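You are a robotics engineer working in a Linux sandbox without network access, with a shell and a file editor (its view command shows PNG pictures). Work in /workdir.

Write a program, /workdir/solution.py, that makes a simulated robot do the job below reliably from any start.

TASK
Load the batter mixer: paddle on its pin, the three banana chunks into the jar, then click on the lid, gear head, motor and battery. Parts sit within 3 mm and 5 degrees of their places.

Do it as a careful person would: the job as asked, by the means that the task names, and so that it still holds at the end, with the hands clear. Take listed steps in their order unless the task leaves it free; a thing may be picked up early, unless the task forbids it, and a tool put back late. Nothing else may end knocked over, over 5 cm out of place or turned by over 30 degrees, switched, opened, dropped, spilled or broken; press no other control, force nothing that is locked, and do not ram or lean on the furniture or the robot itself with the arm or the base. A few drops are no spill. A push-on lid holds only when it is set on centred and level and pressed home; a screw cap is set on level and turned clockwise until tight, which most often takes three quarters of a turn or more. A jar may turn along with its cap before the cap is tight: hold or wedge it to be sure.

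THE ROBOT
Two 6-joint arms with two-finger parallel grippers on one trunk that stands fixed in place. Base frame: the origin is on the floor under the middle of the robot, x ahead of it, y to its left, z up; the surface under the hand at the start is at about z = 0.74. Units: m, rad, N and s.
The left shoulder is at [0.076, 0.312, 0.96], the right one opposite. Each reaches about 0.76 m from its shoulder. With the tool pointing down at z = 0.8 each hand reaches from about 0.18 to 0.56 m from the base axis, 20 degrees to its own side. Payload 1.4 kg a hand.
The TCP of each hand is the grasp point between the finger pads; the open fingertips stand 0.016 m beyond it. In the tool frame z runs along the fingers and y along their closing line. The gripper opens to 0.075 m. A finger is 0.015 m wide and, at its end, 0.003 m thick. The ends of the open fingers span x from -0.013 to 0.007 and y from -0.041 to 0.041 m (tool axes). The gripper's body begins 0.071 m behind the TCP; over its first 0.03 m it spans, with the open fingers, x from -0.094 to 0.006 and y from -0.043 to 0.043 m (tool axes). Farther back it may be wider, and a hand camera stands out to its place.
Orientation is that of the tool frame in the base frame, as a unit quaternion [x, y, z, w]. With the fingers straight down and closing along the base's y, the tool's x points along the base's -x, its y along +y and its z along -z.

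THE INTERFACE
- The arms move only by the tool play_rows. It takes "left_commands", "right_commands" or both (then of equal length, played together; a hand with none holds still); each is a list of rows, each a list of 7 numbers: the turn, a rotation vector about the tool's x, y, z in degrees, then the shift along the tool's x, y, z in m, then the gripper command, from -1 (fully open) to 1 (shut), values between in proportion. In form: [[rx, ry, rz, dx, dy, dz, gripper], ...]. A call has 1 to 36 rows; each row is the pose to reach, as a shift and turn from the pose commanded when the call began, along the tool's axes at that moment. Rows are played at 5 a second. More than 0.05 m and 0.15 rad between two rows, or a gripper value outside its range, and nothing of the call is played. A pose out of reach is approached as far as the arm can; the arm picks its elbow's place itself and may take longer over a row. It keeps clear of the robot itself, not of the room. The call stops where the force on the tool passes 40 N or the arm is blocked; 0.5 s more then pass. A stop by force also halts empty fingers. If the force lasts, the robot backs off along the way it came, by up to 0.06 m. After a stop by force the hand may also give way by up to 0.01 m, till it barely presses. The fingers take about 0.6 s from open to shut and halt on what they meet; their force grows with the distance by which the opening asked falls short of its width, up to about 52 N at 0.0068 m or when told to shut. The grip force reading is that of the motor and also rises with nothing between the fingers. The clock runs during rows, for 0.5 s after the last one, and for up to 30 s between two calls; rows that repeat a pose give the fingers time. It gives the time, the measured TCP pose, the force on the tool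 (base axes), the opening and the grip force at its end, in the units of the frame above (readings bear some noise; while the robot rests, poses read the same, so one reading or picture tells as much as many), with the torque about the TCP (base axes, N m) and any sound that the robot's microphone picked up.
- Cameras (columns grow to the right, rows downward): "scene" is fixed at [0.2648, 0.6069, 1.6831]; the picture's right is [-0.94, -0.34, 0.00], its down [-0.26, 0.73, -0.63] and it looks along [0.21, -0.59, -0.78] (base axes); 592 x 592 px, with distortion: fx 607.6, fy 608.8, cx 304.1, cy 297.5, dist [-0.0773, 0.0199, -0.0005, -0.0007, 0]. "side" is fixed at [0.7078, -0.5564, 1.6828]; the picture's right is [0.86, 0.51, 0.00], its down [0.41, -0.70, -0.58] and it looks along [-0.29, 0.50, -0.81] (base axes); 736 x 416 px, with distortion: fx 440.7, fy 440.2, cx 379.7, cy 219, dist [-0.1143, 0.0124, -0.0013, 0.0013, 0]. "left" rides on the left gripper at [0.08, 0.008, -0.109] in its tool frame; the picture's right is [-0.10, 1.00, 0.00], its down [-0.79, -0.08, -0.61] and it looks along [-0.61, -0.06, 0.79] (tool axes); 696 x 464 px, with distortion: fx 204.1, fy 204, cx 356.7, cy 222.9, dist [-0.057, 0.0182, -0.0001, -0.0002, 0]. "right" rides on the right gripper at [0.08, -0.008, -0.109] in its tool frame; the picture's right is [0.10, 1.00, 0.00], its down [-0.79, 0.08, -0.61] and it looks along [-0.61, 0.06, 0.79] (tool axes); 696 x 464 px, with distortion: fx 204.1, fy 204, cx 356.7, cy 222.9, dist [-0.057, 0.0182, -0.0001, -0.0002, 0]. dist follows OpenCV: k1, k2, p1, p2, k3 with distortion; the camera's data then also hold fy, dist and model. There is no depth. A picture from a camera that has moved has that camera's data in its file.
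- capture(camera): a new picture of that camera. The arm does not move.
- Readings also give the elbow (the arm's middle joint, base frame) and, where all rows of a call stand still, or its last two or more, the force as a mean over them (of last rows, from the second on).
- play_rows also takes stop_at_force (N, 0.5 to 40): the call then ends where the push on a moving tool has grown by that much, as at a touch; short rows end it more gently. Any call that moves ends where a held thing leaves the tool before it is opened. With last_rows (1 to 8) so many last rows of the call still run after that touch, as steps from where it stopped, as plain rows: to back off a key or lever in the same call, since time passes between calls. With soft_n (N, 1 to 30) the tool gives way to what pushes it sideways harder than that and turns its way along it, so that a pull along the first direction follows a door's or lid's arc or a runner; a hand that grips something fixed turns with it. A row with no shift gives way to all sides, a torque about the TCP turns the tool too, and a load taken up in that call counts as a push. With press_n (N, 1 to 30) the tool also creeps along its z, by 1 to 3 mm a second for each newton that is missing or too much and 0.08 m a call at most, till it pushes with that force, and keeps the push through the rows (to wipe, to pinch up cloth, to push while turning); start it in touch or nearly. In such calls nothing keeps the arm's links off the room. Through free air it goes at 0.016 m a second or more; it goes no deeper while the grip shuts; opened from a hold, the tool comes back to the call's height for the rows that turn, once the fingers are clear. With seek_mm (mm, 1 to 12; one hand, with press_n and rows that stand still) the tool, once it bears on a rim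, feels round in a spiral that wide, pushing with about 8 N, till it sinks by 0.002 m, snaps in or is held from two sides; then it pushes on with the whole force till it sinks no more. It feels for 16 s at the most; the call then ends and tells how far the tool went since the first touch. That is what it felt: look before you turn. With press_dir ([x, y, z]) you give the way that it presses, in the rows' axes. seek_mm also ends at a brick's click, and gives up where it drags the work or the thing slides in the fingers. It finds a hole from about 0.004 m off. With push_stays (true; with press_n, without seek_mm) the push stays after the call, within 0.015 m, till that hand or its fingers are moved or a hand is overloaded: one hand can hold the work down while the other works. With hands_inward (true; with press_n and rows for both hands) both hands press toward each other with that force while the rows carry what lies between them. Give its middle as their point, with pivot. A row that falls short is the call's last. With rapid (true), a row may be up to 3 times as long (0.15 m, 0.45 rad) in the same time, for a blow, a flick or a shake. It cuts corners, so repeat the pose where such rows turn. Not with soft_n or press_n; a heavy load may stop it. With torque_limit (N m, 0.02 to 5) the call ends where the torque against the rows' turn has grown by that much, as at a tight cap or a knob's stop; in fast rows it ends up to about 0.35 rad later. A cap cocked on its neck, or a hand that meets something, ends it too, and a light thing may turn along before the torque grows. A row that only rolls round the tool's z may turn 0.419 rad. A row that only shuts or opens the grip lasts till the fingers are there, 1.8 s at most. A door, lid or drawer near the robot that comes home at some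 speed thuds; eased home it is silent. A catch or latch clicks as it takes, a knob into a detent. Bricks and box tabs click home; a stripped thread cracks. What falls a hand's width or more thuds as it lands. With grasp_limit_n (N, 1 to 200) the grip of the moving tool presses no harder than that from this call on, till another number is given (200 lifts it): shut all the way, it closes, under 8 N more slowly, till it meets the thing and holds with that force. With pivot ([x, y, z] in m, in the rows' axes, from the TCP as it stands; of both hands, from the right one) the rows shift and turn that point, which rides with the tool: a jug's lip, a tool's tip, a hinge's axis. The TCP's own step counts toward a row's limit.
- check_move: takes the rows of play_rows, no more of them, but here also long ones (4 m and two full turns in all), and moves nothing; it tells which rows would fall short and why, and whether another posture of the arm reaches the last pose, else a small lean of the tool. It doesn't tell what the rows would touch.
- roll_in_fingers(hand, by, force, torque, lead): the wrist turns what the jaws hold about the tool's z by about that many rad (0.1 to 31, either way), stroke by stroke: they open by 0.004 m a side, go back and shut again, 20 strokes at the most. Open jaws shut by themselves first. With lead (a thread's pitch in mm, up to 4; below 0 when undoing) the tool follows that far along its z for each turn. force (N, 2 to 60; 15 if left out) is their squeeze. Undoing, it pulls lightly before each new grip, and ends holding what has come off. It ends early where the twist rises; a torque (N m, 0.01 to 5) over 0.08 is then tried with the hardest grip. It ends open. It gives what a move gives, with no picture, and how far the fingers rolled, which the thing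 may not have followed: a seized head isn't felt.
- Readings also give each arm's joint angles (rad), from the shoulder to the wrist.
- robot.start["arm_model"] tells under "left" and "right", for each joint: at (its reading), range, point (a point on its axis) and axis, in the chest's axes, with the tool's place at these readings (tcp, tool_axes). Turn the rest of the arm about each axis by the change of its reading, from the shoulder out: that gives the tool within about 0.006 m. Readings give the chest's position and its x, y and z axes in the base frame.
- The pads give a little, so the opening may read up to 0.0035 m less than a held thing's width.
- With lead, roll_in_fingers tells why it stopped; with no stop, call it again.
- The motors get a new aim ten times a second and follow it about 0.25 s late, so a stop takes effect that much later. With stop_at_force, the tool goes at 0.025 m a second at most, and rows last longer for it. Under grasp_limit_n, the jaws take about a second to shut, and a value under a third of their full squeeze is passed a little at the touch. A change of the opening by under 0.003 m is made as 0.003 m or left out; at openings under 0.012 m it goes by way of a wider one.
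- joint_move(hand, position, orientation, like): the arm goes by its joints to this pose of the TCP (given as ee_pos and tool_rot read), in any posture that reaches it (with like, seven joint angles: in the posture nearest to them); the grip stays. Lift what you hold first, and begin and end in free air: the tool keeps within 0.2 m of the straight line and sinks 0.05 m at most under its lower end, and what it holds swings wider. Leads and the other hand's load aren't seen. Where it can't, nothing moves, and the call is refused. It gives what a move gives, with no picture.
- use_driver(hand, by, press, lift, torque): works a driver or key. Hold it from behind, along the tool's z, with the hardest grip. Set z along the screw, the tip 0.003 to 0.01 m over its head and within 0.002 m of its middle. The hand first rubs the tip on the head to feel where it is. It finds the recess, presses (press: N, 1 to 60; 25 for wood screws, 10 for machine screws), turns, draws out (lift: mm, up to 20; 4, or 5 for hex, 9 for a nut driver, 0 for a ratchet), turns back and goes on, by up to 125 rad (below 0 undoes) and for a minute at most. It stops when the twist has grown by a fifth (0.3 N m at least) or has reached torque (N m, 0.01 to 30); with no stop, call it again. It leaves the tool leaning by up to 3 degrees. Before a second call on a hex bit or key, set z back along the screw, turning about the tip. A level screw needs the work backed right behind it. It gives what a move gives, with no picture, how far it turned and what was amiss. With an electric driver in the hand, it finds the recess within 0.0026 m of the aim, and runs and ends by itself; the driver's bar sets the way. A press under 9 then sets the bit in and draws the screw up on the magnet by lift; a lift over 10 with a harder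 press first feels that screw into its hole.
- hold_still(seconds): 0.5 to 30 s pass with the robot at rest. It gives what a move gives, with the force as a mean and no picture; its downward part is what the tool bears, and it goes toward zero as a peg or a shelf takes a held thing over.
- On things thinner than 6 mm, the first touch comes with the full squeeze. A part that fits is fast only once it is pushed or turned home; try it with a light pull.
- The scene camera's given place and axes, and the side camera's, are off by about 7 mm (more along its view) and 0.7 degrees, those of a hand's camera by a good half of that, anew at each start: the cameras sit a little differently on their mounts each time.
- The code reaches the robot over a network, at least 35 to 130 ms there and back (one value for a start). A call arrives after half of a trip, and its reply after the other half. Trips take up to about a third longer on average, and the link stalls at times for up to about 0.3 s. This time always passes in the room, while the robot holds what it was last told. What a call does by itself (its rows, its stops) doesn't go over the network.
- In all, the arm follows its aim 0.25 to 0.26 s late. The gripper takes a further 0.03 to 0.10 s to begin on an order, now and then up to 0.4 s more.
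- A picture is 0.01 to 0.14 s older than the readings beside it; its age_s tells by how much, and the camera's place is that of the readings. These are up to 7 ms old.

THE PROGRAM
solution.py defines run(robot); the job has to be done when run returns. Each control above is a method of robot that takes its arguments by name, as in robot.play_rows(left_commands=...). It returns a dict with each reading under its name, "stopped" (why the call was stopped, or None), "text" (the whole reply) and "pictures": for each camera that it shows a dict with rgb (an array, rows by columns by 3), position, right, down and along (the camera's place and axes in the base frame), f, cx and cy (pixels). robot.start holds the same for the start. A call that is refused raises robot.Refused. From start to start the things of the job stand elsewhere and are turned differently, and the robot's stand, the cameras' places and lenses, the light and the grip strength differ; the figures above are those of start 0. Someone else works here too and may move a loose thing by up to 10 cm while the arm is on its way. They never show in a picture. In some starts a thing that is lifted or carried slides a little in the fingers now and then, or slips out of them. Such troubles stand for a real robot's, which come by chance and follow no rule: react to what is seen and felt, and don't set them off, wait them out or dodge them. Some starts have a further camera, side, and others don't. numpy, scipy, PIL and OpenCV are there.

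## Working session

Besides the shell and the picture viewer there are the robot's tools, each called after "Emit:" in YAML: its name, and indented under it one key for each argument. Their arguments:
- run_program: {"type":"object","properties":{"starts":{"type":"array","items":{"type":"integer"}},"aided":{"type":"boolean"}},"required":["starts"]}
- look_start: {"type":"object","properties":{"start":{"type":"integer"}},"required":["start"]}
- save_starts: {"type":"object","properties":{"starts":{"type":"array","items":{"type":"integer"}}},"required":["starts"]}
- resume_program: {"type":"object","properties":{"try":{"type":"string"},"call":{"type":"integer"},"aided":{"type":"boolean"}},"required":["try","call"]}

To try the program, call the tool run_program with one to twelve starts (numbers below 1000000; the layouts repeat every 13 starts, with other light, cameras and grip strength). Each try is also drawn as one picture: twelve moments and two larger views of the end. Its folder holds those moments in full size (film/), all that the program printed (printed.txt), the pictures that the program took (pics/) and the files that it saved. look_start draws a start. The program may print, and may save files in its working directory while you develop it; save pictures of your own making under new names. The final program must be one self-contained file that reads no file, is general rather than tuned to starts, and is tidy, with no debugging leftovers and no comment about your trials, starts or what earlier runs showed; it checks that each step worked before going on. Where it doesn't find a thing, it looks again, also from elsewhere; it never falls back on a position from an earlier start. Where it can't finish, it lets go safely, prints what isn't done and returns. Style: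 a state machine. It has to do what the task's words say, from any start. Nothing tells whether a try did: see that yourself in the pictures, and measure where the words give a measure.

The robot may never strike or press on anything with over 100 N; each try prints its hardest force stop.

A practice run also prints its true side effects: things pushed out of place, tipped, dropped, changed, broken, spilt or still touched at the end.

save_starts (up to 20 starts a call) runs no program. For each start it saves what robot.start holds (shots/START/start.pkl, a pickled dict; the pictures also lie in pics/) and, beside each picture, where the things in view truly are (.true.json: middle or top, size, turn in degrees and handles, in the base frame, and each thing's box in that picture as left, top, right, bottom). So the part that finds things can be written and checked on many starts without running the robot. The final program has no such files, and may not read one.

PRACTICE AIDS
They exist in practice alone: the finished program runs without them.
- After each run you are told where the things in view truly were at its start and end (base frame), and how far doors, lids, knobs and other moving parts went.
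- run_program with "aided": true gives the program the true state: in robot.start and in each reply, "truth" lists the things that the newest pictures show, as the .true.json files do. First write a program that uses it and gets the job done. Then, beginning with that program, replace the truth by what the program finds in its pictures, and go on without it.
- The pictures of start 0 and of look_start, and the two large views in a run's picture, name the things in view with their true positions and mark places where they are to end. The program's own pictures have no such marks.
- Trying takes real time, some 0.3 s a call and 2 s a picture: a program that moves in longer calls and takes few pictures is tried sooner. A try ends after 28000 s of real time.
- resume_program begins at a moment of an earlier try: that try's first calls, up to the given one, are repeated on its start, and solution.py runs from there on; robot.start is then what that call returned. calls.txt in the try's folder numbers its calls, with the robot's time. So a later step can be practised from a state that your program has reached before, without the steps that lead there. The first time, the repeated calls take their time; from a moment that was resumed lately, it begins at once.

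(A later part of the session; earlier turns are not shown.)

```bash
cd /workdir; cat src/p3_vision.py
```

```text
# ---------------------------------------------------------------- pictures

def square(span, stride):
    """Offsets on a square grid."""
    count = int(span / stride)
    return np.mgrid[-count:count + 1, -count:count + 1].reshape(2, -1).T * stride


class Picture:
    """One camera picture, prepared for finding edges and paints in it."""

    def __init__(self, data, frame):
        self.frame = frame
        self.focal = np.array([data["f"], data.get("fy", data["f"])])
        self.centre = np.array([data["cx"], data["cy"]])
        self.lens = np.array(data.get("dist", np.zeros(5)), float)
        rgb = np.asarray(data["rgb"], np.float32)[..., :3]
        self.size = np.array(rgb.shape[1::-1])
        self.light = cv2.GaussianBlur((rgb / 255) ** 2.2, (0, 0), 0.5)
        self.smooth = cv2.GaussianBlur(rgb, (0, 0), 0.7)
        self.paints = self.find_paints()
        gx, gy = [cv2.Sobel(self.smooth, -1, *axes) / 8 for axes in ((1, 0), (0, 1))]
        xx, xy, yy = [cv2.GaussianBlur((a * b).sum(axis=2), (0, 0), 1.0) for a, b in ((gx, gx), (gx, gy), (gy, gy))]
        self.grain = np.dstack([xx - yy, 2 * xy]) / (xx + yy + 25)[..., None]

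    def find_paints(self):
        """For each paint a measure that is about 0 on the wood in view and 1 or more on that paint."""
        red, green, blue = np.log(cv2.GaussianBlur(self.smooth, (0, 0), 0.6) + 6).transpose(2, 0, 1)
        a, b = red - green, green - blue
        wood = (a > 0.06) & (a < 0.34) & (b > 0.16) & (green > 4.1)
        if wood.sum() < 2000:
            wood = green > 0
        bright = green - np.percentile(green[wood], 70)
        ruddy, tint = a - 0.3 * np.clip(b, 0, 1), a + b + 0.45 * bright
        ruddy, tint = ruddy - np.median(ruddy[wood]), tint - np.median(tint[wood])
        maps = np.ones(a.shape + (7,), np.float32)
        maps[..., TEAL] = np.minimum((0.08 - a) / 0.22, (b + 0.1) / 0.08)
        maps[..., ORANGE] = np.minimum(ruddy / 0.09, (bright + 1.6) / 0.4)
        maps[..., DARK] = (-0.3 - bright) / 0.55
        maps[..., WHITE] = np.minimum(np.minimum(-tint / 0.18, (a + 0.22) / 0.12), (bright + 1.1) / 0.4)
        maps[..., BANANA] = np.minimum(np.minimum(-ruddy / 0.05, (a + 0.14) / 0.1), np.minimum(b - 0.04, (bright + 1.2) / 4) / 0.1)
        maps[..., BLUE] = np.minimum((0.16 - b) / 0.16, (bright + 1.3) / 0.4)
        return np.clip(maps, -0.5, 1.8)

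    def project(self, points):
        """Pixels of points given in the camera's frame; what lies behind or far aside goes off the picture."""
        depth = np.maximum(points[..., 2], 0.01)
        x, y = np.clip(points[..., 0] / depth, -3, 3), np.clip(points[..., 1] / depth, -3, 3)
        k1, k2, p1, p2, k3 = self.lens
        r2 = x * x + y * y
        bent = np.minimum(r2, 1.6 * np.sum((self.size / 2 / self.focal) ** 2))
        gain = 1 + bent * (k1 + bent * (k2 + bent * k3))
        pixels = np.stack([x * gain + 2 * p1 * x * y + p2 * (r2 + 2 * x * x),
                           y * gain + p1 * (r2 + 2 * y * y) + 2 * p2 * x * y], axis=-1) * self.focal + self.centre
        return np.where(points[..., 2:] > 0.02, pixels, -1000.0)

    def contains(self, pixels, margin=3):
        return ((pixels > margin) & (pixels < self.size - 1 - margin)).all(axis=-1)

    @staticmethod
    def sample(image, pixels, way=cv2.INTER_LINEAR):
        return cv2.remap(image, pixels.astype(np.float32), None, way, borderMode=cv2.BORDER_REPLICATE)

    def paint_at(self, pixels, paints):
        index = np.clip(np.round(pixels).astype(int), 0, self.size - 1)
        return self.paints[index[..., 1], index[..., 0], paints]

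    def paint_fit(self, pixels, normals, paints):
        """Near 1 where the right paint lies just inside an edge and ends there."""
        inside, outside = self.paint_at(pixels - 2 * normals, paints), self.paint_at(pixels + 2 * normals, paints)
        return np.where(paints == ANY, 0.8, np.clip(0.5 + 1.5 * (inside - outside), 0, 1) * np.clip(0.45 + inside, 0.1, 1))

    def match(self, places, normals, paints):
        """For each row of places that an outline's points may have, how well the picture agrees."""
        facing = np.column_stack([normals[:, 0] ** 2 - normals[:, 1] ** 2, 2 * normals[:, 0] * normals[:, 1]])
        edge = np.maximum((self.sample(self.grain, places) * facing).sum(axis=2), -0.2)
        return (edge * (0.1 + self.paint_fit(places, normals, paints)) * self.contains(places)).mean(axis=1)

    def best_shift(self, trace, reach):
        """The shift in pixels that best lays a traced outline on the picture."""
        pick, best = trace.few(120), np.zeros(2)
        for span, stride in ((reach, max(1.5, reach / 20)), (2, 1)):
            shifts = best + square(span, stride)
            scores = self.match(trace.pixels[pick] + shifts[:, None], trace.normals[pick], trace.paints[pick])
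            best = shifts[np.argmax(scores * (1 - 0.15 * ((shifts / max(reach, 4)) ** 2).sum(axis=1)))]
        return best

    def find_edges(self, trace, reach):
        """For each traced point, how far out along its normal the edge lies, and how sure that is."""
        offsets = np.arange(-np.ceil(reach) - 2, np.ceil(reach) + 2.1, 0.5)
        normals = trace.normals[:, None]
        places = trace.pixels[:, None] + offsets[:, None] * normals
        along = normals[..., ::-1] * [1, -1]
        light = sum(self.sample(self.light, places + k * along, cv2.INTER_CUBIC) for k in (-1, 0, 1))
        smooth = sum(self.sample(self.smooth, places + k * along) for k in (-1, 1)) / 2
        slope = np.linalg.norm(light[:, 4:-2] - light[:, 2:-4], axis=2)
        before, peak, after = slope[:, :-2], slope[:, 1:-1], slope[:, 2:]
        contrast = np.linalg.norm(smooth[:, 6:-2] - smooth[:, 2:-6], axis=2)
        offsets, places = offsets[4:-4], places[:, 4:-4]
        paint = 0.1 + self.paint_fit(places, normals, trace.paints[:, None])
        merit = ((peak >= before) & (peak > after)) * np.sqrt(np.clip(contrast - 4, 0, 60)) * paint
        chosen = np.arange(len(merit)), np.argmax(merit * np.exp(-0.5 * (offsets / reach / 0.8) ** 2), axis=1)
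        refined = 0.25 * (before - after)[chosen] / np.minimum((before - 2 * peak + after)[chosen], -1e-9)
        sure = (merit[chosen] > 0) * np.clip((contrast[chosen] - 5) / 12, 0, 1) * np.minimum(1.25 * paint[chosen], 1)
        return offsets[chosen[1]] + np.clip(refined, -0.25, 0.25), sure


class Trace:
    """Where a shape's edges should show in a picture, and how a shift or turn of the shape moves them."""

    def __init__(self, picture, shape, T, screens=(), spacing=2.5):
        camera = picture.frame.pose()
        eye, to_camera = camera[:3, 3], inverse(camera)
        self.scale = picture.focal[0] / max(np.linalg.norm(T[:3, 3] - eye), 0.1)
        own_eye = apply(inverse(T), eye)
        outline = shape.outline(own_eye, spacing / self.scale)
        keep = np.flatnonzero(~shape.hides(outline.points, own_eye))
        whole = max(len(keep), 1)
        points = apply(T, outline.points)
        keep = keep[picture.contains(picture.project(apply(to_camera, points[keep])), 5)]
        for screen, place in screens:
            keep = keep[~screen.hides(apply(place, points[keep]), apply(place, eye))]
        points = self.points = points[keep]
        self.share, self.paints = len(keep) / whole, outline.paints[keep]
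        self.pixels = picture.project(apply(to_camera, points))
        self.motion = np.stack([picture.project(apply(to_camera, points + 1e-5 * e)) - self.pixels for e in np.eye(3)], 2) / 1e-5
        tangents = np.einsum("nij,nj->ni", self.motion, outline.tangents[keep] @ T[:3, :3].T)
        inwards = np.einsum("nij,nj->ni", self.motion, outline.inwards[keep] @ T[:3, :3].T)
        normals = unit(tangents)[:, ::-1] * [1, -1]
        self.normals = np.where(((normals * inwards).sum(axis=1) > 0)[:, None], -normals, normals)
        pull = np.einsum("ni,nij->nj", self.normals, self.motion)
        self.rows = np.hstack([pull, np.cross(points - T[:3, 3], pull)])

    def few(self, count):
        return np.linspace(0, len(self.pixels) - 1, min(len(self.pixels), count)).astype(int)

    def usable(self):
        return len(self.pixels) >= 16 and self.share > 0.25


# ---------------------------------------------------------------- what is where

SIGHT, TRACKED = 0.52, 0.3


class Frame:
    """A pose relative to a parent frame; its six errors are a block of the world's state."""

    def __init__(self, parent, local):
        self.parent, self.local = parent, local

    def pose(self):
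        return self.local if self.parent is None else self.parent.pose() @ self.local

    def lineage(self):
        return [self] + (self.parent.lineage() if self.parent else [])

    def effect(self, point):
        """Shift of a point and turn, in base axes, for each of the six errors."""
        T = self.pose()
        effect = np.kron(np.eye(2), T[:3, :3])
        effect[:3, 3:] = np.cross(T[:3, :3].T, point - T[:3, 3]).T
        return effect

    def correct(self, start, errors):
        self.local = start @ pose(turn(errors[3:]), errors[:3])


class ToolFrame(Frame):
    """The true pose of a tool: the joints as read, plus an unknown offset on each."""

    def __init__(self, side, joints):
        super().__init__(None, np.zeros(6))
        self.side, self.joints = side, joints

    def pose(self):
        return forward(self.side, self.joints + self.local)

    def effect(self, point):
        return jacobian(self.side, self.joints + self.local, point)

    def correct(self, start, errors):
        self.local = start + errors


class Thing(Frame):
    def __init__(self, kind, local, shape=None):
        super().__init__(None, local)
        self.kind, self.shape = kind, shape or kind.shape

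    def middle(self):
        return apply(self.pose(), UP * self.shape.height / 2)


class Estimate:
    """A Kalman filter over the poses of the tools, cameras and things, fed with edges."""

    def __init__(self):
        self.frames, self.covariance = [], np.zeros((0, 0))

    def block(self, frame):
        first = 6 * self.frames.index(frame)
        return slice(first, first + 6)

    def add(self, frame):
        self.frames.append(frame)
        self.covariance = np.pad(self.covariance, (0, 6))
        return frame

    def remove(self, frame):
        for axis in (0, 1):
            self.covariance = np.delete(self.covariance, self.block(frame), axis)
        self.frames.remove(frame)

    def save(self):
        return list(self.frames), [frame.local for frame in self.frames], self.covariance.copy()

    def restore(self, saved):
        self.frames, self.covariance = list(saved[0]), saved[2].copy()
        for frame, local in zip(self.frames, saved[1]):
            frame.local = local

    def widen(self, frame, spread):
        self.covariance[self.block(frame), self.block(frame)] += np.diag(np.square(spread))

    def loosen(self, frame, shift, tilt, about=None, axes=np.eye(3)):
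        """Add doubt about a frame: shifts along and turns round the given axes, about a point."""
        about = frame.pose()[:3, 3] if about is None else about
        spread = np.concatenate([np.broadcast_to(shift, 3), np.broadcast_to(tilt, 3)])
        root = np.linalg.solve(frame.effect(about), np.kron(np.eye(2), axes) * spread)
        self.covariance[self.block(frame), self.block(frame)] += root @ root.T

    def sensitivity(self, frame, other, point):
        """How the state's errors move a frame relative to another (None: the base)."""
        matrix = np.zeros((6, len(self.covariance)))
        for sign, end in ((1, frame), (-1, other)):
            for link in end.lineage() if end else []:
                matrix[:, self.block(link)] += sign * link.effect(point)
        return matrix

    def attach(self, frame, parent):
        """Let a frame ride on another parent from now on."""
        T = frame.pose()
        change = np.eye(len(self.covariance))
        change[self.block(frame)] = np.linalg.solve(frame.effect(T[:3, 3]), self.sensitivity(frame, parent, T[:3, 3]))
        self.covariance = change @ self.covariance @ change.T
        frame.parent, frame.local = parent, T if parent is None else inverse(parent.pose()) @ T

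    def fit(self, picture, frame, shape, screens=(), enough=0.5):
        """Fit a shape to a picture. Returns the share of its edges found, or None if it is not in view.

        The state takes the fit up only if that share is enough. Where a thing is only being followed,
        its white faces may show against white.
        """
        saved, errors = self.save(), np.zeros(len(self.covariance))
        floor = np.diag(np.square([0.08 * MM] * 3 + [0.2 * DEG] * 3))
        quality = 0
        for reach in (None, 6, 4, 3, 2, 1.5, 1.5):
            T = frame.pose()
            trace = Trace(picture, shape, T, screens)
            if not trace.usable():
                self.restore(saved)
                return None if reach is None else 0
            if enough <= TRACKED:
                trace.paints[trace.paints == WHITE] = ANY
            link = self.sensitivity(frame, picture.frame, T[:3, 3])
            prior, done = link @ self.covariance @ link.T, link @ errors
            doubt = np.sqrt(np.einsum("ni,ij,nj->n", trace.rows, prior, trace.rows).max())
            if reach is None:
                offsets = trace.normals @ picture.best_shift(trace, np.clip(3 * doubt, 3, 60))
                sure, tolerance = np.full(len(offsets), min(1, 5 / len(offsets))), 1000
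            else:
                reach = min(reach, 1.5 + 3 * doubt)
                offsets, sure = picture.find_edges(trace, reach)
                tolerance = 0.45 * reach
            rows = np.column_stack([trace.rows, trace.paints != ANY])
            misfit = offsets
            for _ in range(4):
                weights = sure / (1 + (misfit / tolerance) ** 2) ** 2 / (0.25 * max(reach or 4, 2)) ** 2
                normal, drive = rows.T @ (rows * weights[:, None]), rows.T @ (weights * offsets)
                bias = normal[6, :6] / (normal[6, 6] + 0.2 ** -2)
                damping = np.linalg.inv(np.eye(6) + (normal[:6, :6] - np.outer(bias, normal[6, :6])) @ floor)
                weight = damping @ (normal[:6, :6] - np.outer(bias, normal[6, :6]))
                gain = np.linalg.inv(np.eye(6) + weight @ prior)
                pull = gain @ (damping @ (drive[:6] - bias * drive[6]) + weight @ done)
                misfit = offsets - trace.rows @ (prior @ pull - done)
            spread = self.covariance @ link.T
            errors = spread @ pull
            for each, start in zip(self.frames, saved[1]):
                each.correct(start, errors[self.block(each)])
            quality = np.mean(sure * np.exp(-0.5 * (misfit / 0.7) ** 2))
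        surprise = pull @ prior @ pull
        quality /= max(1, (surprise / 25) ** 0.25)
        if quality < enough:
            self.restore(saved)
        else:
            self.covariance = self.covariance - spread @ gain @ weight @ spread.T
            self.covariance = (self.covariance + self.covariance.T) / 2
        return quality


def within(point, radius):
    return lambda grid: np.linalg.norm(grid - point[:2], axis=-1) < radius


def resting_turns(kind, fallen):
    """Ways in which a thing may lie, as (turn, height of its patch over the surface)."""
    height, radius = kind.patch[0], kind.shape.radius
    ways = [(rz(a), height) for a in np.arange(8 if kind is PADDLE else 1) * 22.5 * DEG]
    if kind in (JAR, SAUCER):
        return ways
    if kind in (GEAR, BATTERY) or fallen:
        ways += [(rz(a) @ ry(25 * DEG), height) for a in np.arange(6) * 60 * DEG]
    if kind in (MOTOR, BATTERY) or (fallen and kind is not LID):
        ways += [(rz(a) @ ry(90 * DEG) @ rz(90 * DEG), kind.grip_radius) for a in np.arange(20) * 18 * DEG]
    if fallen and radius > kind.shape.height / 2:
        ways += [(rx(np.pi), kind.shape.height - height)]
    return ways


def propose(picture, kind, shape, screens, allowed, fallen):
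    """Poses at which a kind of thing may be in a picture, the likeliest first."""
    cell = 4 * MM
    grid = np.mgrid[0.15:0.8:cell, -0.75:0.75:cell].transpose(1, 2, 0)
    level, (_, inner, outer) = BOARD_TOP - 3 * MM, kind.patch
    radii = np.hypot(*np.mgrid[-24:25, -24:25]) * cell
    patch, round_it = (radii >= inner) & (radii <= outer), (radii > outer + 14 * MM) & (radii < outer + 30 * MM)
    kernel = patch / patch.sum() - round_it / round_it.sum()
    paint = np.clip(picture.paints[..., kind.paint], 0, 1.4)
    to_camera, eye = inverse(picture.frame.pose()), picture.frame.pose()[:3, 3]
    ways, found = resting_turns(kind, fallen), []

    def slide(T):
        score = 0
        for span, coarse in ((24 * MM + outer / 2, 2.4), (6 * MM, 1.2)):
            trace = Trace(picture, shape, T, screens, spacing=3)
            if len(trace.pixels) < 12:
                return 0, T
            pick = trace.few(70)
            shifts = np.pad(square(span, max(coarse / trace.scale, span / 18)), ((0, 0), (0, 1)))
            places = picture.project(apply(to_camera, trace.points[pick] + shifts[:, None]))
            scores = picture.match(places, trace.normals[pick], trace.paints[pick])
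            T, score = shifted(T, shifts[np.argmax(scores)]), scores.max()
            if score < 0.2:
                break
        return (score - 0.2) * np.sqrt(len(trace.pixels)), T

    for height in sorted({height for _, height in ways}):
        places = np.dstack([grid, np.full(grid.shape[:2], level + height)])
        pixels = picture.project(apply(to_camera, places))
        response = cv2.filter2D(picture.sample(paint, pixels), -1, kernel) * (picture.contains(pixels) & allowed(grid))
        peaks = (response >= cv2.dilate(response, np.ones((11, 11)))) & (response > 0.08)
        seeds = places[peaks][np.argsort(-response[peaks])]
        for screen, place in screens:
            seeds = seeds[~screen.hides(apply(place, seeds + UP * 0.01), apply(place, eye))]
        turns = [R for R, each in ways if each == height]
        for seed in seeds[:4 if kind.paint in (TEAL, ORANGE) else 12]:
            tried = [slide(pose(R, seed - R[:, 2] * kind.patch[0])) for R in turns]
            found += sorted(tried, key=lambda each: -each[0])[:4]
    found = [T for score, T in sorted(found, key=lambda each: -each[0]) if score > 0 and allowed(T[:2, 3])]
    return [T for i, T in enumerate(found) if not any(abs((T - other) * [0.02, 0.02, 0.02, 1]).max() < 0.003 for other in found[:i])]


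class Scene(Estimate):
    """The two tools with their cameras, the board, and the things found so far."""

    def __init__(self, joints):
        super().__init__()
        self.tools = {side: self.add(ToolFrame(side, joints[side])) for side in SIDES}
        self.cameras = {side: self.add(Frame(self.tools[side], camera_mount(side))) for side in SIDES}
        self.widths = dict.fromkeys(SIDES, OPENING)
        self.board, self.mixer = None, JAR.shape
        for side in SIDES:
            self.widen(self.tools[side], np.array([1, 1.2, 1.2, 1.8, 1.5, 1.8]) * DEG)
            self.loosen(self.cameras[side], 2.5 * MM, 0.45 * DEG)

    def things(self, kind=None):
        return [frame for frame in self.frames if isinstance(frame, Thing) and kind in (None, frame.kind)]

    def one(self, kind):
        return next(iter(self.things(kind)), None)

    def shape_of(self, kind):
        return self.mixer if kind is JAR else kind.shape

    def join(self, part):
        """Make a fitted part a piece of the jar's shape; of the paddle only the shaft, as it is free to turn."""
        self.remove(part)
        shape = part.shape.first if part.kind is PADDLE else part.shape
        self.mixer = self.one(JAR).shape = Joined(self.mixer, shape, pose(p=UP * part.kind.seat))

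    def move(self, side, joints, width):
        """Take up new joint readings; play in the gears and sag make the offsets less certain."""
        tool = self.tools[side]
        travel = abs(joints - tool.joints)
        self.widen(tool, np.minimum(0.5 * travel, 0.15 * DEG) + np.sqrt(travel.max()) * 0.4 * DEG)
        tool.joints, self.widths[side] = joints, width

    def arm_blocks(self, side):
        return arm_blocks(side, self.tools[side].joints + self.tools[side].local, self.widths[side])

    def screens(self, picture, but=None):
        """All that may stand between a camera and a thing."""
        screens = [(thing.shape, thing.pose()) for thing in self.things() if thing is not but and thing.kind is not SAUCER]
        for side in SIDES:
            screens += self.arm_blocks(side)[:6 if picture.frame is self.cameras[side] else None]
        return [(shape, inverse(T)) for shape, T in screens]

    def align_camera(self, picture, side):
        return self.fit(picture, self.tools[side], finger_edges(self.widths[side]), enough=0.6)

    def refit(self, picture, thing, enough=None):
        """Fit a known thing to a picture. Returns how well it shows: 0 if not well enough, None if it is out of view."""
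        enough = enough or thing.kind.enough
        quality = self.fit(picture, thing, thing.shape, self.screens(picture, thing), enough)
        return quality and quality * (quality >= enough)

    def over_board(self, point):
        """How far a point lies inside the board's outline; below zero outside."""
        return 1 if self.board is None else (BOARD_SIZE - abs(apply(inverse(self.board), point)[:2])).min()

    def set_down(self, kind, T):
        """Add a thing near a pose, resting on the surface there."""
        thing = self.add(Thing(kind, T, self.shape_of(kind)))
        inside, slope = self.over_board(thing.middle()), angle_between(T[:3, 2], UP)
        leans = 10 * DEG < slope < 70 * DEG
        level = BOARD_TOP if inside > 0 else TABLE_TOP
        level += 5 * MM * (kind is CHUNK and inside > 0)
        doubt = 7 * MM if leans or abs(inside) < 20 * MM else 3 * MM if kind is CHUNK else 0.7 * MM
        thing.local = lifted(T, level - apply(T, kind.shape.skin)[:, 2].min())
        tilt = 12 * DEG if leans else 0.5 * DEG if slope < 10 * DEG and kind is not CHUNK else 1.5 * DEG
        self.loosen(thing, [15 * MM, 15 * MM, doubt], [tilt, tilt, 12 * DEG], thing.middle())
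        return thing

    def find(self, pictures, kind, allowed, fallen=False, guesses=()):
        """Search pictures for one more thing of a kind, and add the likeliest."""
        others = [thing for thing in self.things() if thing.parent is None and thing.kind not in (SAUCER, PEG)]
        saved, fits, shape = self.save(), [], self.shape_of(kind)
        for picture in pictures:
            screens, eye = self.screens(picture), picture.frame.pose()[:2, 3]

            def vacant(grid):
                free = allowed(grid) & (np.linalg.norm(grid - eye, axis=-1) < SIGHT)
                for other in others:
                    size = min(other.shape.radius, other.kind.patch[2] + 5 * MM)
                    free = free & (np.linalg.norm(grid - other.middle()[:2], axis=-1) > size + 0.5 * kind.patch[2])
                return free

            for T in [*guesses, *propose(picture, kind, shape, screens, vacant, fallen)[:8]]:
                thing = self.set_down(kind, T)
                quality = self.fit(picture, thing, shape, screens, kind.enough) or 0
                if quality >= kind.enough:
                    evidence = (quality - 0.3) * len(Trace(picture, shape, thing.pose(), screens).pixels)
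                    fits.append((evidence * (1.05 if T[2, 2] > 0.99 else 1), self.save()))
                self.restore(saved)
        if not fits:
            return None
        self.restore(max(fits, key=lambda each: each[0])[1])
        return self.frames[-1]

    def find_again(self, pictures, thing, fallen=False):
        """Look for a thing anew where it was, then round there. What is found takes its place; else all stays as it is."""
        saved, T, middle = self.save(), thing.pose(), thing.middle()
        self.remove(thing)
        found = (self.find(pictures, thing.kind, within(middle, 30 * MM), fallen, [T])
                 or self.find(pictures, thing.kind, within(middle, 130 * MM), fallen))
        if not found:
            self.restore(saved)
        return found

    def find_board(self, pictures):
        """Find the board as the rectangle that is lighter than the table round it."""
        flanks = np.array([(x * BOARD_SIZE[0], y, 0, x, 0, 0) for x in (1, -1) for y in np.linspace(-0.3, 0.3, 40)])
        ends = np.array([(x, y * BOARD_SIZE[1], 0, 0, y, 0) for y in (1, -1) for x in np.linspace(-0.09, 0.09, 20)])
        views = [(inverse(picture.frame.pose()), picture) for picture in pictures]

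        def score(edge, x, y, heading):
            probes = np.array([-6, -14, -24, 6, 14, 24])[:, None, None] * MM
            points, total = apply(pose(rz(heading), (x, y, BOARD_TOP)), edge[:, :3] + probes * edge[:, 3:]), 0
            for to_camera, picture in views:
                pixels = picture.project(apply(to_camera, points))
                light = np.log(picture.sample(picture.smooth, pixels)[..., 1] + 6)
                wood = (picture.paint_at(pixels[:3], WHITE) < 0.6) & picture.contains(pixels).all(axis=0)
                total += (np.tanh((light[:3] - light[3:]) / 0.25) * wood * (light[3:] > light[:3] - 1)).sum()
            return total

        best = np.array([0.53, 0.0, 0.0])
        for edge, spans in ((flanks, (0.12, 0, 0.1)), (ends, (0, 0.22, 0)), (flanks, (0.012, 0, 0.012)), (ends, (0, 0.012, 0))):
            grid = [np.linspace(-span, span, 31 if span > 0.05 else 9) if span else [0] for span in spans]
            best = max((best + each for each in itertools.product(*grid)), key=lambda each: score(edge, *each))
        self.board = pose(rz(best[2]), (*best[:2], BOARD_TOP))
```

```bash
cd /workdir; cat dev/debug.py dev/mk.sh dev/rp.py dev/lib.py dev/t7.py dev/a3.py
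```

```text
# ======== debug
import pickle, time, os, sys, traceback
np.set_printoptions(precision=1, suppress=True, linewidth=170)
KINDS={k.name:k for k in (JAR,SAUCER,PADDLE,CHUNK,LID,GEAR,MOTOR,BATTERY,PEG)}
TRUE={'mixer jar':JAR,'mixing paddle':PADDLE,'banana chunk':CHUNK,'splash lid':LID,'gear head':GEAR,'motor unit':MOTOR,'battery pack':BATTERY,'banana saucer':SAUCER}
class Dbg: calls=[];n=0;pics=[];job=None;log=None;truth=[];t0=time.time();quiet=0;t=0;state=''
def depth(m): return 1+depth(m.first) if isinstance(m,Joined) else 0
def dump_scene(S):
    return dict(frames=[(type(f).__name__,getattr(f,'side',None) or (f.kind.name if isinstance(f,Thing) else None),S.frames.index(f.parent) if f.parent in S.frames else None,f.local.copy(),getattr(f,'joints',None),{k:v for k,v in vars(f).items() if isinstance(v,(int,float,bool))}) for f in S.frames],cov=S.covariance.copy(),widths=dict(S.widths),board=S.board,depth=depth(S.mixer))
def load_scene(d,S=None):
    S=S or Scene(PARKED);del S.frames[4:]
    for i,(tp,name,par,local,joints,more) in enumerate(d['frames']):
        if i>=4: S.frames.append(Thing(KINDS[name],local))
        S.frames[i].local=local;vars(S.frames[i]).update(more)
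        if joints is not None: S.frames[i].joints=joints
    for f,e in zip(S.frames,d['frames']): f.parent=None if e[2] is None else S.frames[e[2]]
    S.mixer=JAR.shape
    for k in (PADDLE,LID,GEAR,MOTOR,BATTERY)[:d.get('depth',0)]: S.mixer=Joined(S.mixer,k.shape.first if k is PADDLE else k.shape,pose(p=UP*k.seat))
    if S.one(JAR): S.one(JAR).shape=S.mixer
    S.covariance=d['cov'].copy();S.widths=dict(d['widths']);S.board=d['board'];return S
def L(*a):
    if Dbg.log: print(*a,file=Dbg.log,flush=True)
def wrap(cls,name,after):
    f=getattr(cls,name)
    def g(self,*a,**k):
        r=f(self,*a,**k);after(self,r,*a,**k);return r
    setattr(cls,name,g)
def held_note():
    j=Dbg.job
    if j and j.thing and j.jar and j.thing in j.scene.frames and j.thing.kind is not CHUNK and j.thing.parent is not None:
        o=(inverse(j.seat())@j.thing.pose())[:3,3];t=j.offset()[2]
        if np.hypot(*o[:2])<.03: return f'off {np.array2string(j.jar.pose()[:3,:3]@o*1000,precision=2)} tilt {t/DEG:.1f}'
    return ''
def close_pics(S):
    for e in Dbg.pics[-4:]: e.setdefault('after',dump_scene(S))
_call=Body.call
def call(self,control,**k):
    close_pics(self.scene) if control!='capture' else 0;Dbg.n+=1;r=_call(self,control,**k);Dbg.t=r['time'];Dbg.last=r;Dbg.calls.append(dict(n=Dbg.n,state=Dbg.state,k=k,r={a:b for a,b in r.items() if a not in('pictures','truth')},q={s:self.scene.tools[s].joints.copy() for s in SIDES},off={s:self.scene.tools[s].local.copy() for s in SIDES},before={s:self.arms[s].aim for s in SIDES},weight={s:self.arms[s].weight for s in SIDES}))
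    if control=='capture': return r
    h=k.get('hand') or [s for s in SIDES if s+'_commands' in k][0] if control!='hold_still' else 'left'
    extra=[l for l in r['text'].split('\n') if not l.startswith(('left_','right_','time','chest','truth','left joints','right joints'))]
    if Dbg.state in VERBOSE or extra: L(f"   #{Dbg.n} {h[0]} n{len(k.get(h+'_commands',()))} F{np.array(r[h+'_force'])} w{r[h+'_grip_width']*1000:.1f} g{r[h+'_grip_force']}",held_note(),' | '.join(extra)[:200])
    return r
Body.call=call
def picture(self,side):
    Dbg.n+=1;r=self.robot.capture(camera=side);d=r['pictures'][side];Dbg.truth=r.get('truth') or []
    Dbg.pics.append(dict(n=Dbg.n,side=side,state=Dbg.state,pic={k:v for k,v in d.items() if k!='rgb'},png=cv2.imencode('.png',np.asarray(d['rgb']))[1],before=dump_scene(self.scene),truth=Dbg.truth))
    j=Dbg.job;tn=''
    if j.thing and j.thing.kind is not CHUNK:
        a=[t for t in Dbg.truth if TRUE.get(t['name']) is j.thing.kind];b=[t for t in Dbg.truth if t['name']=='mixer jar']
        if a and b and np.linalg.norm(np.array(a[0]['centre'][:2])-b[0]['centre'][:2])<.03: tn=f"TRUE d{(np.array(a[0]['centre'])-b[0]['centre'])[:2]*1000} foot{(a[0]['foot_top_z'][0]-b[0]['foot_top_z'][0])*1000:.0f} tilt{a[0]['tilt']} jar{b[0]['centre']}"
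    L(f'  pic{len(Dbg.pics)-1} #{Dbg.n} {side}',tn);return Picture(d,self.scene.cameras[side])
Body.picture=picture
def err(t):
    c=[x for x in Dbg.truth if TRUE.get(x['name']) is t.kind]
    if not c: return ''
    x=min(c,key=lambda x:np.linalg.norm(t.middle()-x['centre']));return f"e{(t.middle()-x['centre'])*1000} tl{angle_between(t.pose()[:3,2],UP)/DEG:.0f}/{x['tilt']}"
def on_fit(self,r,picture,frame,shape,*a,**k):
    Dbg.q=r
    if isinstance(frame,Thing): frame.q=r or 0.0
wrap(Estimate,'fit',on_fit)
wrap(Scene,'refit',lambda s,r,p,t,*a,**k: r is not None and not Dbg.quiet and (t.parent or t is Dbg.job.thing or t.kind is JAR or not r) and L(f'     {t.kind.name} {"ok" if r else "FAIL"} {Dbg.q:.2f}',err(t) if t.parent is None else '',held_note() if t is Dbg.job.thing else ''))
def on_find(s,r,p,k,*a,**kw):
    L('     find',k.name,r and f'{r.q:.2f} {err(r)}')
wrap(Scene,'find',on_find)
wrap(Scene,'find_board',lambda s,r,p:L('     board',np.round(s.board[:2,3],3).tolist(),round(np.arctan2(s.board[1,0],s.board[0,0])/DEG,1),[(t['centre'],t['yaw']) for t in Dbg.truth if 'board' in t['name']]))
def on_pick(s,r,*a):
    if r: G=r.grasp;L(f'     pick {r.side} c{r.cost:.1f} th{np.arctan2(-G[2,0],-G[2,2])/DEG:.0f} sk{np.arcsin(G[2,1])/DEG:.0f} h{G[2,3]*1000:.0f} staged={r.staged} q{solve_joints(r.side,s.thing.pose()@G)/DEG}')
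    else: L('     pick none')
wrap(Planner,'pick',on_pick)
_hold=Job.check_hold
def check_hold(self,*a):
    Dbg.quiet=1;b=self.thing.local;T=None
    try: res=_hold(self,*a)
    finally: Dbg.quiet=0
    t=self.thing;S=self.scene;sv=S.save();q=S.fit(a[0],t,t.shape,S.screens(a[0],t),9);S.restore(sv)
    L(f'     hold q{q:.2f} slid {np.linalg.norm((t.local@inverse(b))[:3,3])*1000:.1f}mm {angle_between(b[:3,2],t.local[:3,2])/DEG:.1f}deg w{self.arm.width*1000:.1f}',held_note());return res
Job.check_hold=check_hold
_settle=Arm.settle
def settle(self,goal,point,tol):
    n=Dbg.n;_settle(self,goal,point,tol);L(f'     settle {Dbg.n-n} calls',jacobian(self.side,goal,point)[:3]@(goal-self.joints)*1000,'lag',(self.aim-self.tool.joints-self.bend(self.joints,UP*self.weight))/DEG)
Arm.settle=settle
def on_contents(s,r,p):
    if getattr(Dbg,'cont',None) is not None and Dbg.job.thing not in s.scene.frames:
        c=r-Dbg.cont;c=abs(c-np.median(c));L('     contents',[round(float(np.mean(c>t)),3) for t in (.05,.1,.15,.2)],'in view',round(np.mean(r>0),2))
    Dbg.cont=r
wrap(Job,'jar_contents',on_contents)
def state(name):
    f=getattr(Job,name)
    def g(self):
        Dbg.state=name;L(f'== {name} {self.steps[0].name if self.steps else ""} #{Dbg.n} t={Dbg.t:.0f} real={time.time()-Dbg.t0:.0f}')
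        if name in SAVE_AT:
            d={k:v for k,v in vars(self).items() if k not in('body','scene','arms','thing','arm','steps','pick','survey','fallen','phantoms')}
            pickle.dump(dict(n=Dbg.n,state=name,scene=dump_scene(self.scene),vars=d,steps=[k.name for k in self.steps],fallen=[k.name for k in self.fallen],pick=self.pick and tuple(self.pick),thing=self.scene.frames.index(self.thing) if self.thing in self.scene.frames else None,arm=self.arm and self.arm.side,arms={s:{k:v for k,v in vars(a).items() if k not in('body','tool')} for s,a in self.arms.items()}),open(f'state{Dbg.n}_{name}.pkl','wb'))
        if STOP(self,name): return None
        try: return f(self)
        except Setback as e: L('  !! ',e);raise
    g.__name__=name;setattr(Job,name,g)
SAVE_AT=('choose','carry','insert','recover','stage');VERBOSE=('insert','press','release','stage');RESUME=None;STOP=lambda job,name:False
for n in 'survey choose approach grasp carry stage drop account align aim insert press regrip release recover finish give_up'.split(): state(n)
def run(robot):
    Dbg.log=open('log.txt','w');Dbg.pics=[];Dbg.calls=[];Dbg.n=0;Dbg.t0=time.time();job=Dbg.job=Job(robot)
    if RESUME:
        d=pickle.load(open(RESUME,'rb'));load_scene(d['scene'],job.scene);vars(job).update(d['vars']);job.steps=[KINDS[k] for k in d['steps']];Dbg.n=d['n'];job.fallen={KINDS[k] for k in d.get('fallen',())}
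        job.pick=d['pick'] and Pick(*d['pick']);job.thing=d['thing'] and job.scene.frames[d['thing']];job.arm=d['arm'] and job.arms[d['arm']]
        for s,v in d['arms'].items(): vars(job.arms[s]).update(v)
        job.survey=getattr(job,d['state'])
    try: job.run()
    except Exception: L(traceback.format_exc());print(traceback.format_exc()[-500:])
    finally: close_pics(job.scene);pickle.dump(Dbg.calls,open('calls.pkl','wb'));pickle.dump(Dbg.pics,open('pics.pkl','wb'));print('left to do',len(job.steps),'calls',Dbg.n,'real %.0f'%(time.time()-Dbg.t0))
#!/bin/bash
# usage: mk.sh [python lines appended]
cd /workdir; cat src/p[0-9]*.py dev/debug.py > solution.py; for a in "$@"; do echo "$a" >> solution.py; done; python3 -m py_compile solution.py
from lib import *
src=open('/workdir/dev/debug.py').read();exec(src[:src.index('def L(*a)')])
def pics(run):
    return pickle.load(open(glob.glob(f'/workdir/runs/{run}/pics.pkl')[0],'rb'))
def rgb(e): return cv2.imdecode(e['png'],1)
def get(e,when='after'):
    S=load_scene(e.get(when) or e['before']);return S,Picture(dict(e['pic'],rgb=rgb(e)),S.cameras[e['side']])
def drawn(e,sc=1,box=None,when='after',dots=True):
    S,p=get(e,when);tr=[Trace(p,t.shape,t.pose(),S.screens(p,t),4) for t in S.things() if t.kind is not PEG] if dots else []
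    im=overlay(rgb(e),tr,sc,box)
    if S.board is not None and box is None:
        u=p.project(apply(inverse(p.frame.pose())@S.board,[(x*.12,y,0) for x in(1,-1) for y in np.linspace(-.43,.43,30)]+[(x,y*.43,0) for y in(1,-1) for x in np.linspace(-.12,.12,12)]))
        for v in u: cv2.circle(im,tuple((v*sc).astype(int).tolist()),1,(0,0,255),-1)
    return cv2.rotate(im,cv2.ROTATE_180)
if __name__=='__main__':
    a=sys.argv;ims=[];lab=[];sc=float(os.environ.get('SC',1));box=eval(os.environ.get('BOX','None'))
    for spec in a[1:]:
        run,idx=spec.split(':');P=pics(run)
        for i in eval('['+idx+']'): ims.append(drawn(P[i],sc,box,os.environ.get('WHEN','after'),not os.environ.get('RAW')));lab.append(f"{run} {i} {P[i]['state']} {P[i]['side']}")
    sheet(ims,cols=int(os.environ.get('COLS',2)),labels=lab)
import sys,os,glob,pickle,json,time
import numpy as np
def source(upto=99): return ''.join(open(f).read() for f in sorted(glob.glob('/workdir/src/p[0-9]*.py')) if int(os.path.basename(f)[1])<=upto)
exec(compile(source(),'/workdir/src/all.py','exec'))
open('/workdir/src/all.py','w').write(source())
from show import sheet,load,caps
np.set_printoptions(precision=2,suppress=True,linewidth=170)
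NAMES={'mixer jar':JAR,'mixing paddle':PADDLE,'banana chunk':CHUNK,'splash lid':LID,'gear head':GEAR,'motor unit':MOTOR,'battery pack':BATTERY,'banana saucer':SAUCER}
def true_pose(t):
    R=rz(t['yaw']*DEG)@ry(t['tilt']*DEG);p=np.array(t['centre'])-R[:,2]*t['size'][2]/2
    if t['tilt']==0: p[2]=t['foot_top_z'][0]
    return pose(R,p)
def things(i):
    th={}
    for f in glob.glob(f'/workdir/shots/{i}/pics/*.true.json'):
        for t in json.load(open(f))['things']: th[t['name'],tuple(t['centre'])]=t
    return list(th.values())
def start(i): return pickle.load(open(f'/workdir/shots/{i}/start.pkl','rb'))
STARTS=sorted(map(int,os.listdir('/workdir/shots')))
def overlay(rgb,traces,sc=2,box=None):
    x0=y0=0
    if box is not None:
        x0,y0=max(0,int(box[0])),max(0,int(box[1]));rgb=rgb[y0:int(box[3]),x0:int(box[2])]
    im=cv2.resize(np.ascontiguousarray(rgb),None,fx=sc,fy=sc,interpolation=cv2.INTER_CUBIC)
    for t in traces:
        for u in t.pixels: cv2.circle(im,tuple(np.round(((u-[x0,y0]+.5)*sc-.5)*16).astype(int).tolist()),int(8+sc*2),(255,0,0),-1,cv2.LINE_AA,4)
    return im
def layout(L):
    th={}
    for i in STARTS:
        if i%13==L:
            for t in things(i): th.setdefault((t['name'],tuple(np.round(np.array(t['centre'][:2])/.03)) if 'chunk' in t['name'] else 0),(i,t))
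    return th
from lays import *
from multiprocessing import Pool
LY=pickle.load(open('lays.pkl','rb'));HEAD[11]=-141
def build(L,flip=0):
    S=Scene(PARKED)
    for t in LY[L]:
        if 'board' in t['name']: S.board=pose(rz((t['yaw']+90)*DEG),(*t['centre'][:2],BOARD_TOP))
        k=NAMES.get(t['name'])
        if not k: continue
        T=true_pose(t)
        if k is MOTOR: R=rz((HEAD[L]+flip)*DEG)@ry(np.pi/2);T=pose(R,np.array(t['centre'])-R[:,2]*.044)
        if t['tilt'] and k is not MOTOR:
            if t['tilt']<60: R=rz((-136 if k is GEAR else -90)*DEG)@ry(t['tilt']*DEG);T=pose(R,np.array(t['centre'])-R[:,2]*k.shape.height/2)
        S.add(Thing(k,T))
    return S
def desc(side,T):
    q=solve_joints(side,T);return f"t{angle_between(T[:3,2],-UP)/DEG:.0f} e{q[2]:.2f} y{q[4]/DEG-90:.0f} r{q[5]/DEG:.0f}"
def job(L):
    S=build(L%13,180*(L//13));out=[];taken=[];jar=S.one(JAR)
    for k in (PADDLE,CHUNK,CHUNK,CHUNK,LID,GEAR,MOTOR,BATTERY):
        t=[x for x in S.things(k) if x.parent is None][0];t0=time.time();txt=f'L{L} {k.name[:7]:8}'
        for rounds in range(3):
            P=Planner(S,t);pk=P.pick()
            if pk is None: txt+=' NO PICK';break
            cost,side,T,op=pk;G=inverse(t.pose())@T;th=angle_between(G[:3,2],-UP)/DEG*np.sign(-G[2,0])
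            txt+=f' {side} c{cost:.1f} sk{np.arcsin(G[2,1])/DEG:.0f} th{th:.0f} h{G[2,3]*1000:.0f} [{desc(side,T)}]'
            q0=solve_joints(side,stand_off(T));r=Room(S,side,op).route(PARKED[side],q0);txt+=f' R{r and len(r)}'
            S.tools[side].joints=solve_joints(side,T);S.attach(t,S.tools[side]);q1=solve_joints(side,lifted(T,lift_height(k)));S.tools[side].joints=q1
            P=Planner(S,t);staged=False
            if k is CHUNK: D=drop_pose(S,side,t,taken);up=.065
            else:
                c,D=P.seat_pose(side);up=entry_height(k)+ABOVE/(2 if k is PADDLE else 1)
                if D is None: c,D=P.stage_pose(side);staged=True;up=lift_height(k)
            if D is None: txt+=' NO PLACE';S.attach(t,None);S.tools[side].joints=PARKED[side];break
            q2=solve_joints(side,lifted(D,up));r=Room(S,side,2*k.grip_radius).route(q1,q2);txt+=f" -> {'STAGE' if staged else ''}[{desc(side,D)}] R{r and len(r)}"
            S.tools[side].joints=solve_joints(side,D)
            if k is CHUNK: taken.append(apply(inverse(jar.pose()),t.middle()));txt+=f' {taken[-1]*1000}'
            elif not staged:
                tg=apply(t.pose(),UP*k.travel);v=vantage(S,OTHER[side],tg,[solve_joints(side,lifted(D,k.travel)),solve_joints(side,D),q2],tg-S.cameras[side].pose()[:3,3])
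                if v is None: txt+=' NO VANT'
                else:
                    C=forward(OTHER[side],v)@camera_mount(OTHER[side]);a=(tg-C[:3,3]);b=tg-S.cameras[side].pose()[:3,3]
                    S.tools[side].joints=q2;r=Room(S,OTHER[side],OPENING).route(PARKED[OTHER[side]],v);S.tools[side].joints=solve_joints(side,D)
                    txt+=f' V d{np.linalg.norm(a):.2f} a{angle_between(a*[1,1,0],b*[1,1,0])/DEG:.0f} dip{-np.arcsin(unit(a)[2])/DEG:.0f} R{r and len(r)}'
            S.attach(t,None);S.tools[side].joints=PARKED[side]
            if not staged: break
        if k is CHUNK: S.remove(t)
        else: t.parent=jar;t.local=pose(p=UP*k.seat)
        out.append(txt+f' {time.time()-t0:.0f}s')
    return out
if __name__=='__main__':
    with Pool(2) as p:
        for o in p.imap(job,eval(sys.argv[1])): print('\n'.join(x for x in o if len(sys.argv)<3 or any(w in x for w in sys.argv[2:])))
from lib import *
C=pickle.load(open(f'/workdir/runs/{sys.argv[1]}/calls.pkl','rb'))
for c in C:
    if int(sys.argv[2])<=c['n']<=int(sys.argv[3]):
        s='left' if 'left_commands' in c['k'] or c['k'].get('hand')=='left' else 'right'
        r=c['r'];print(c['n'],c['state'],s,r['time'],len(c['k'].get(s+'_commands',[])),'grip cmd',c['k'].get(s+'_commands',[[0]])[-1][-1],{k:v for k,v in c['k'].items() if 'commands' not in k},'w',r[s+'_grip_width'],'g',r[s+'_grip_force'],'F',r[s+'_force'],r[s+'_ee_pos'],[l for l in r['text'].split('\n') if not l.startswith(('left','right','time','chest','truth'))])
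```

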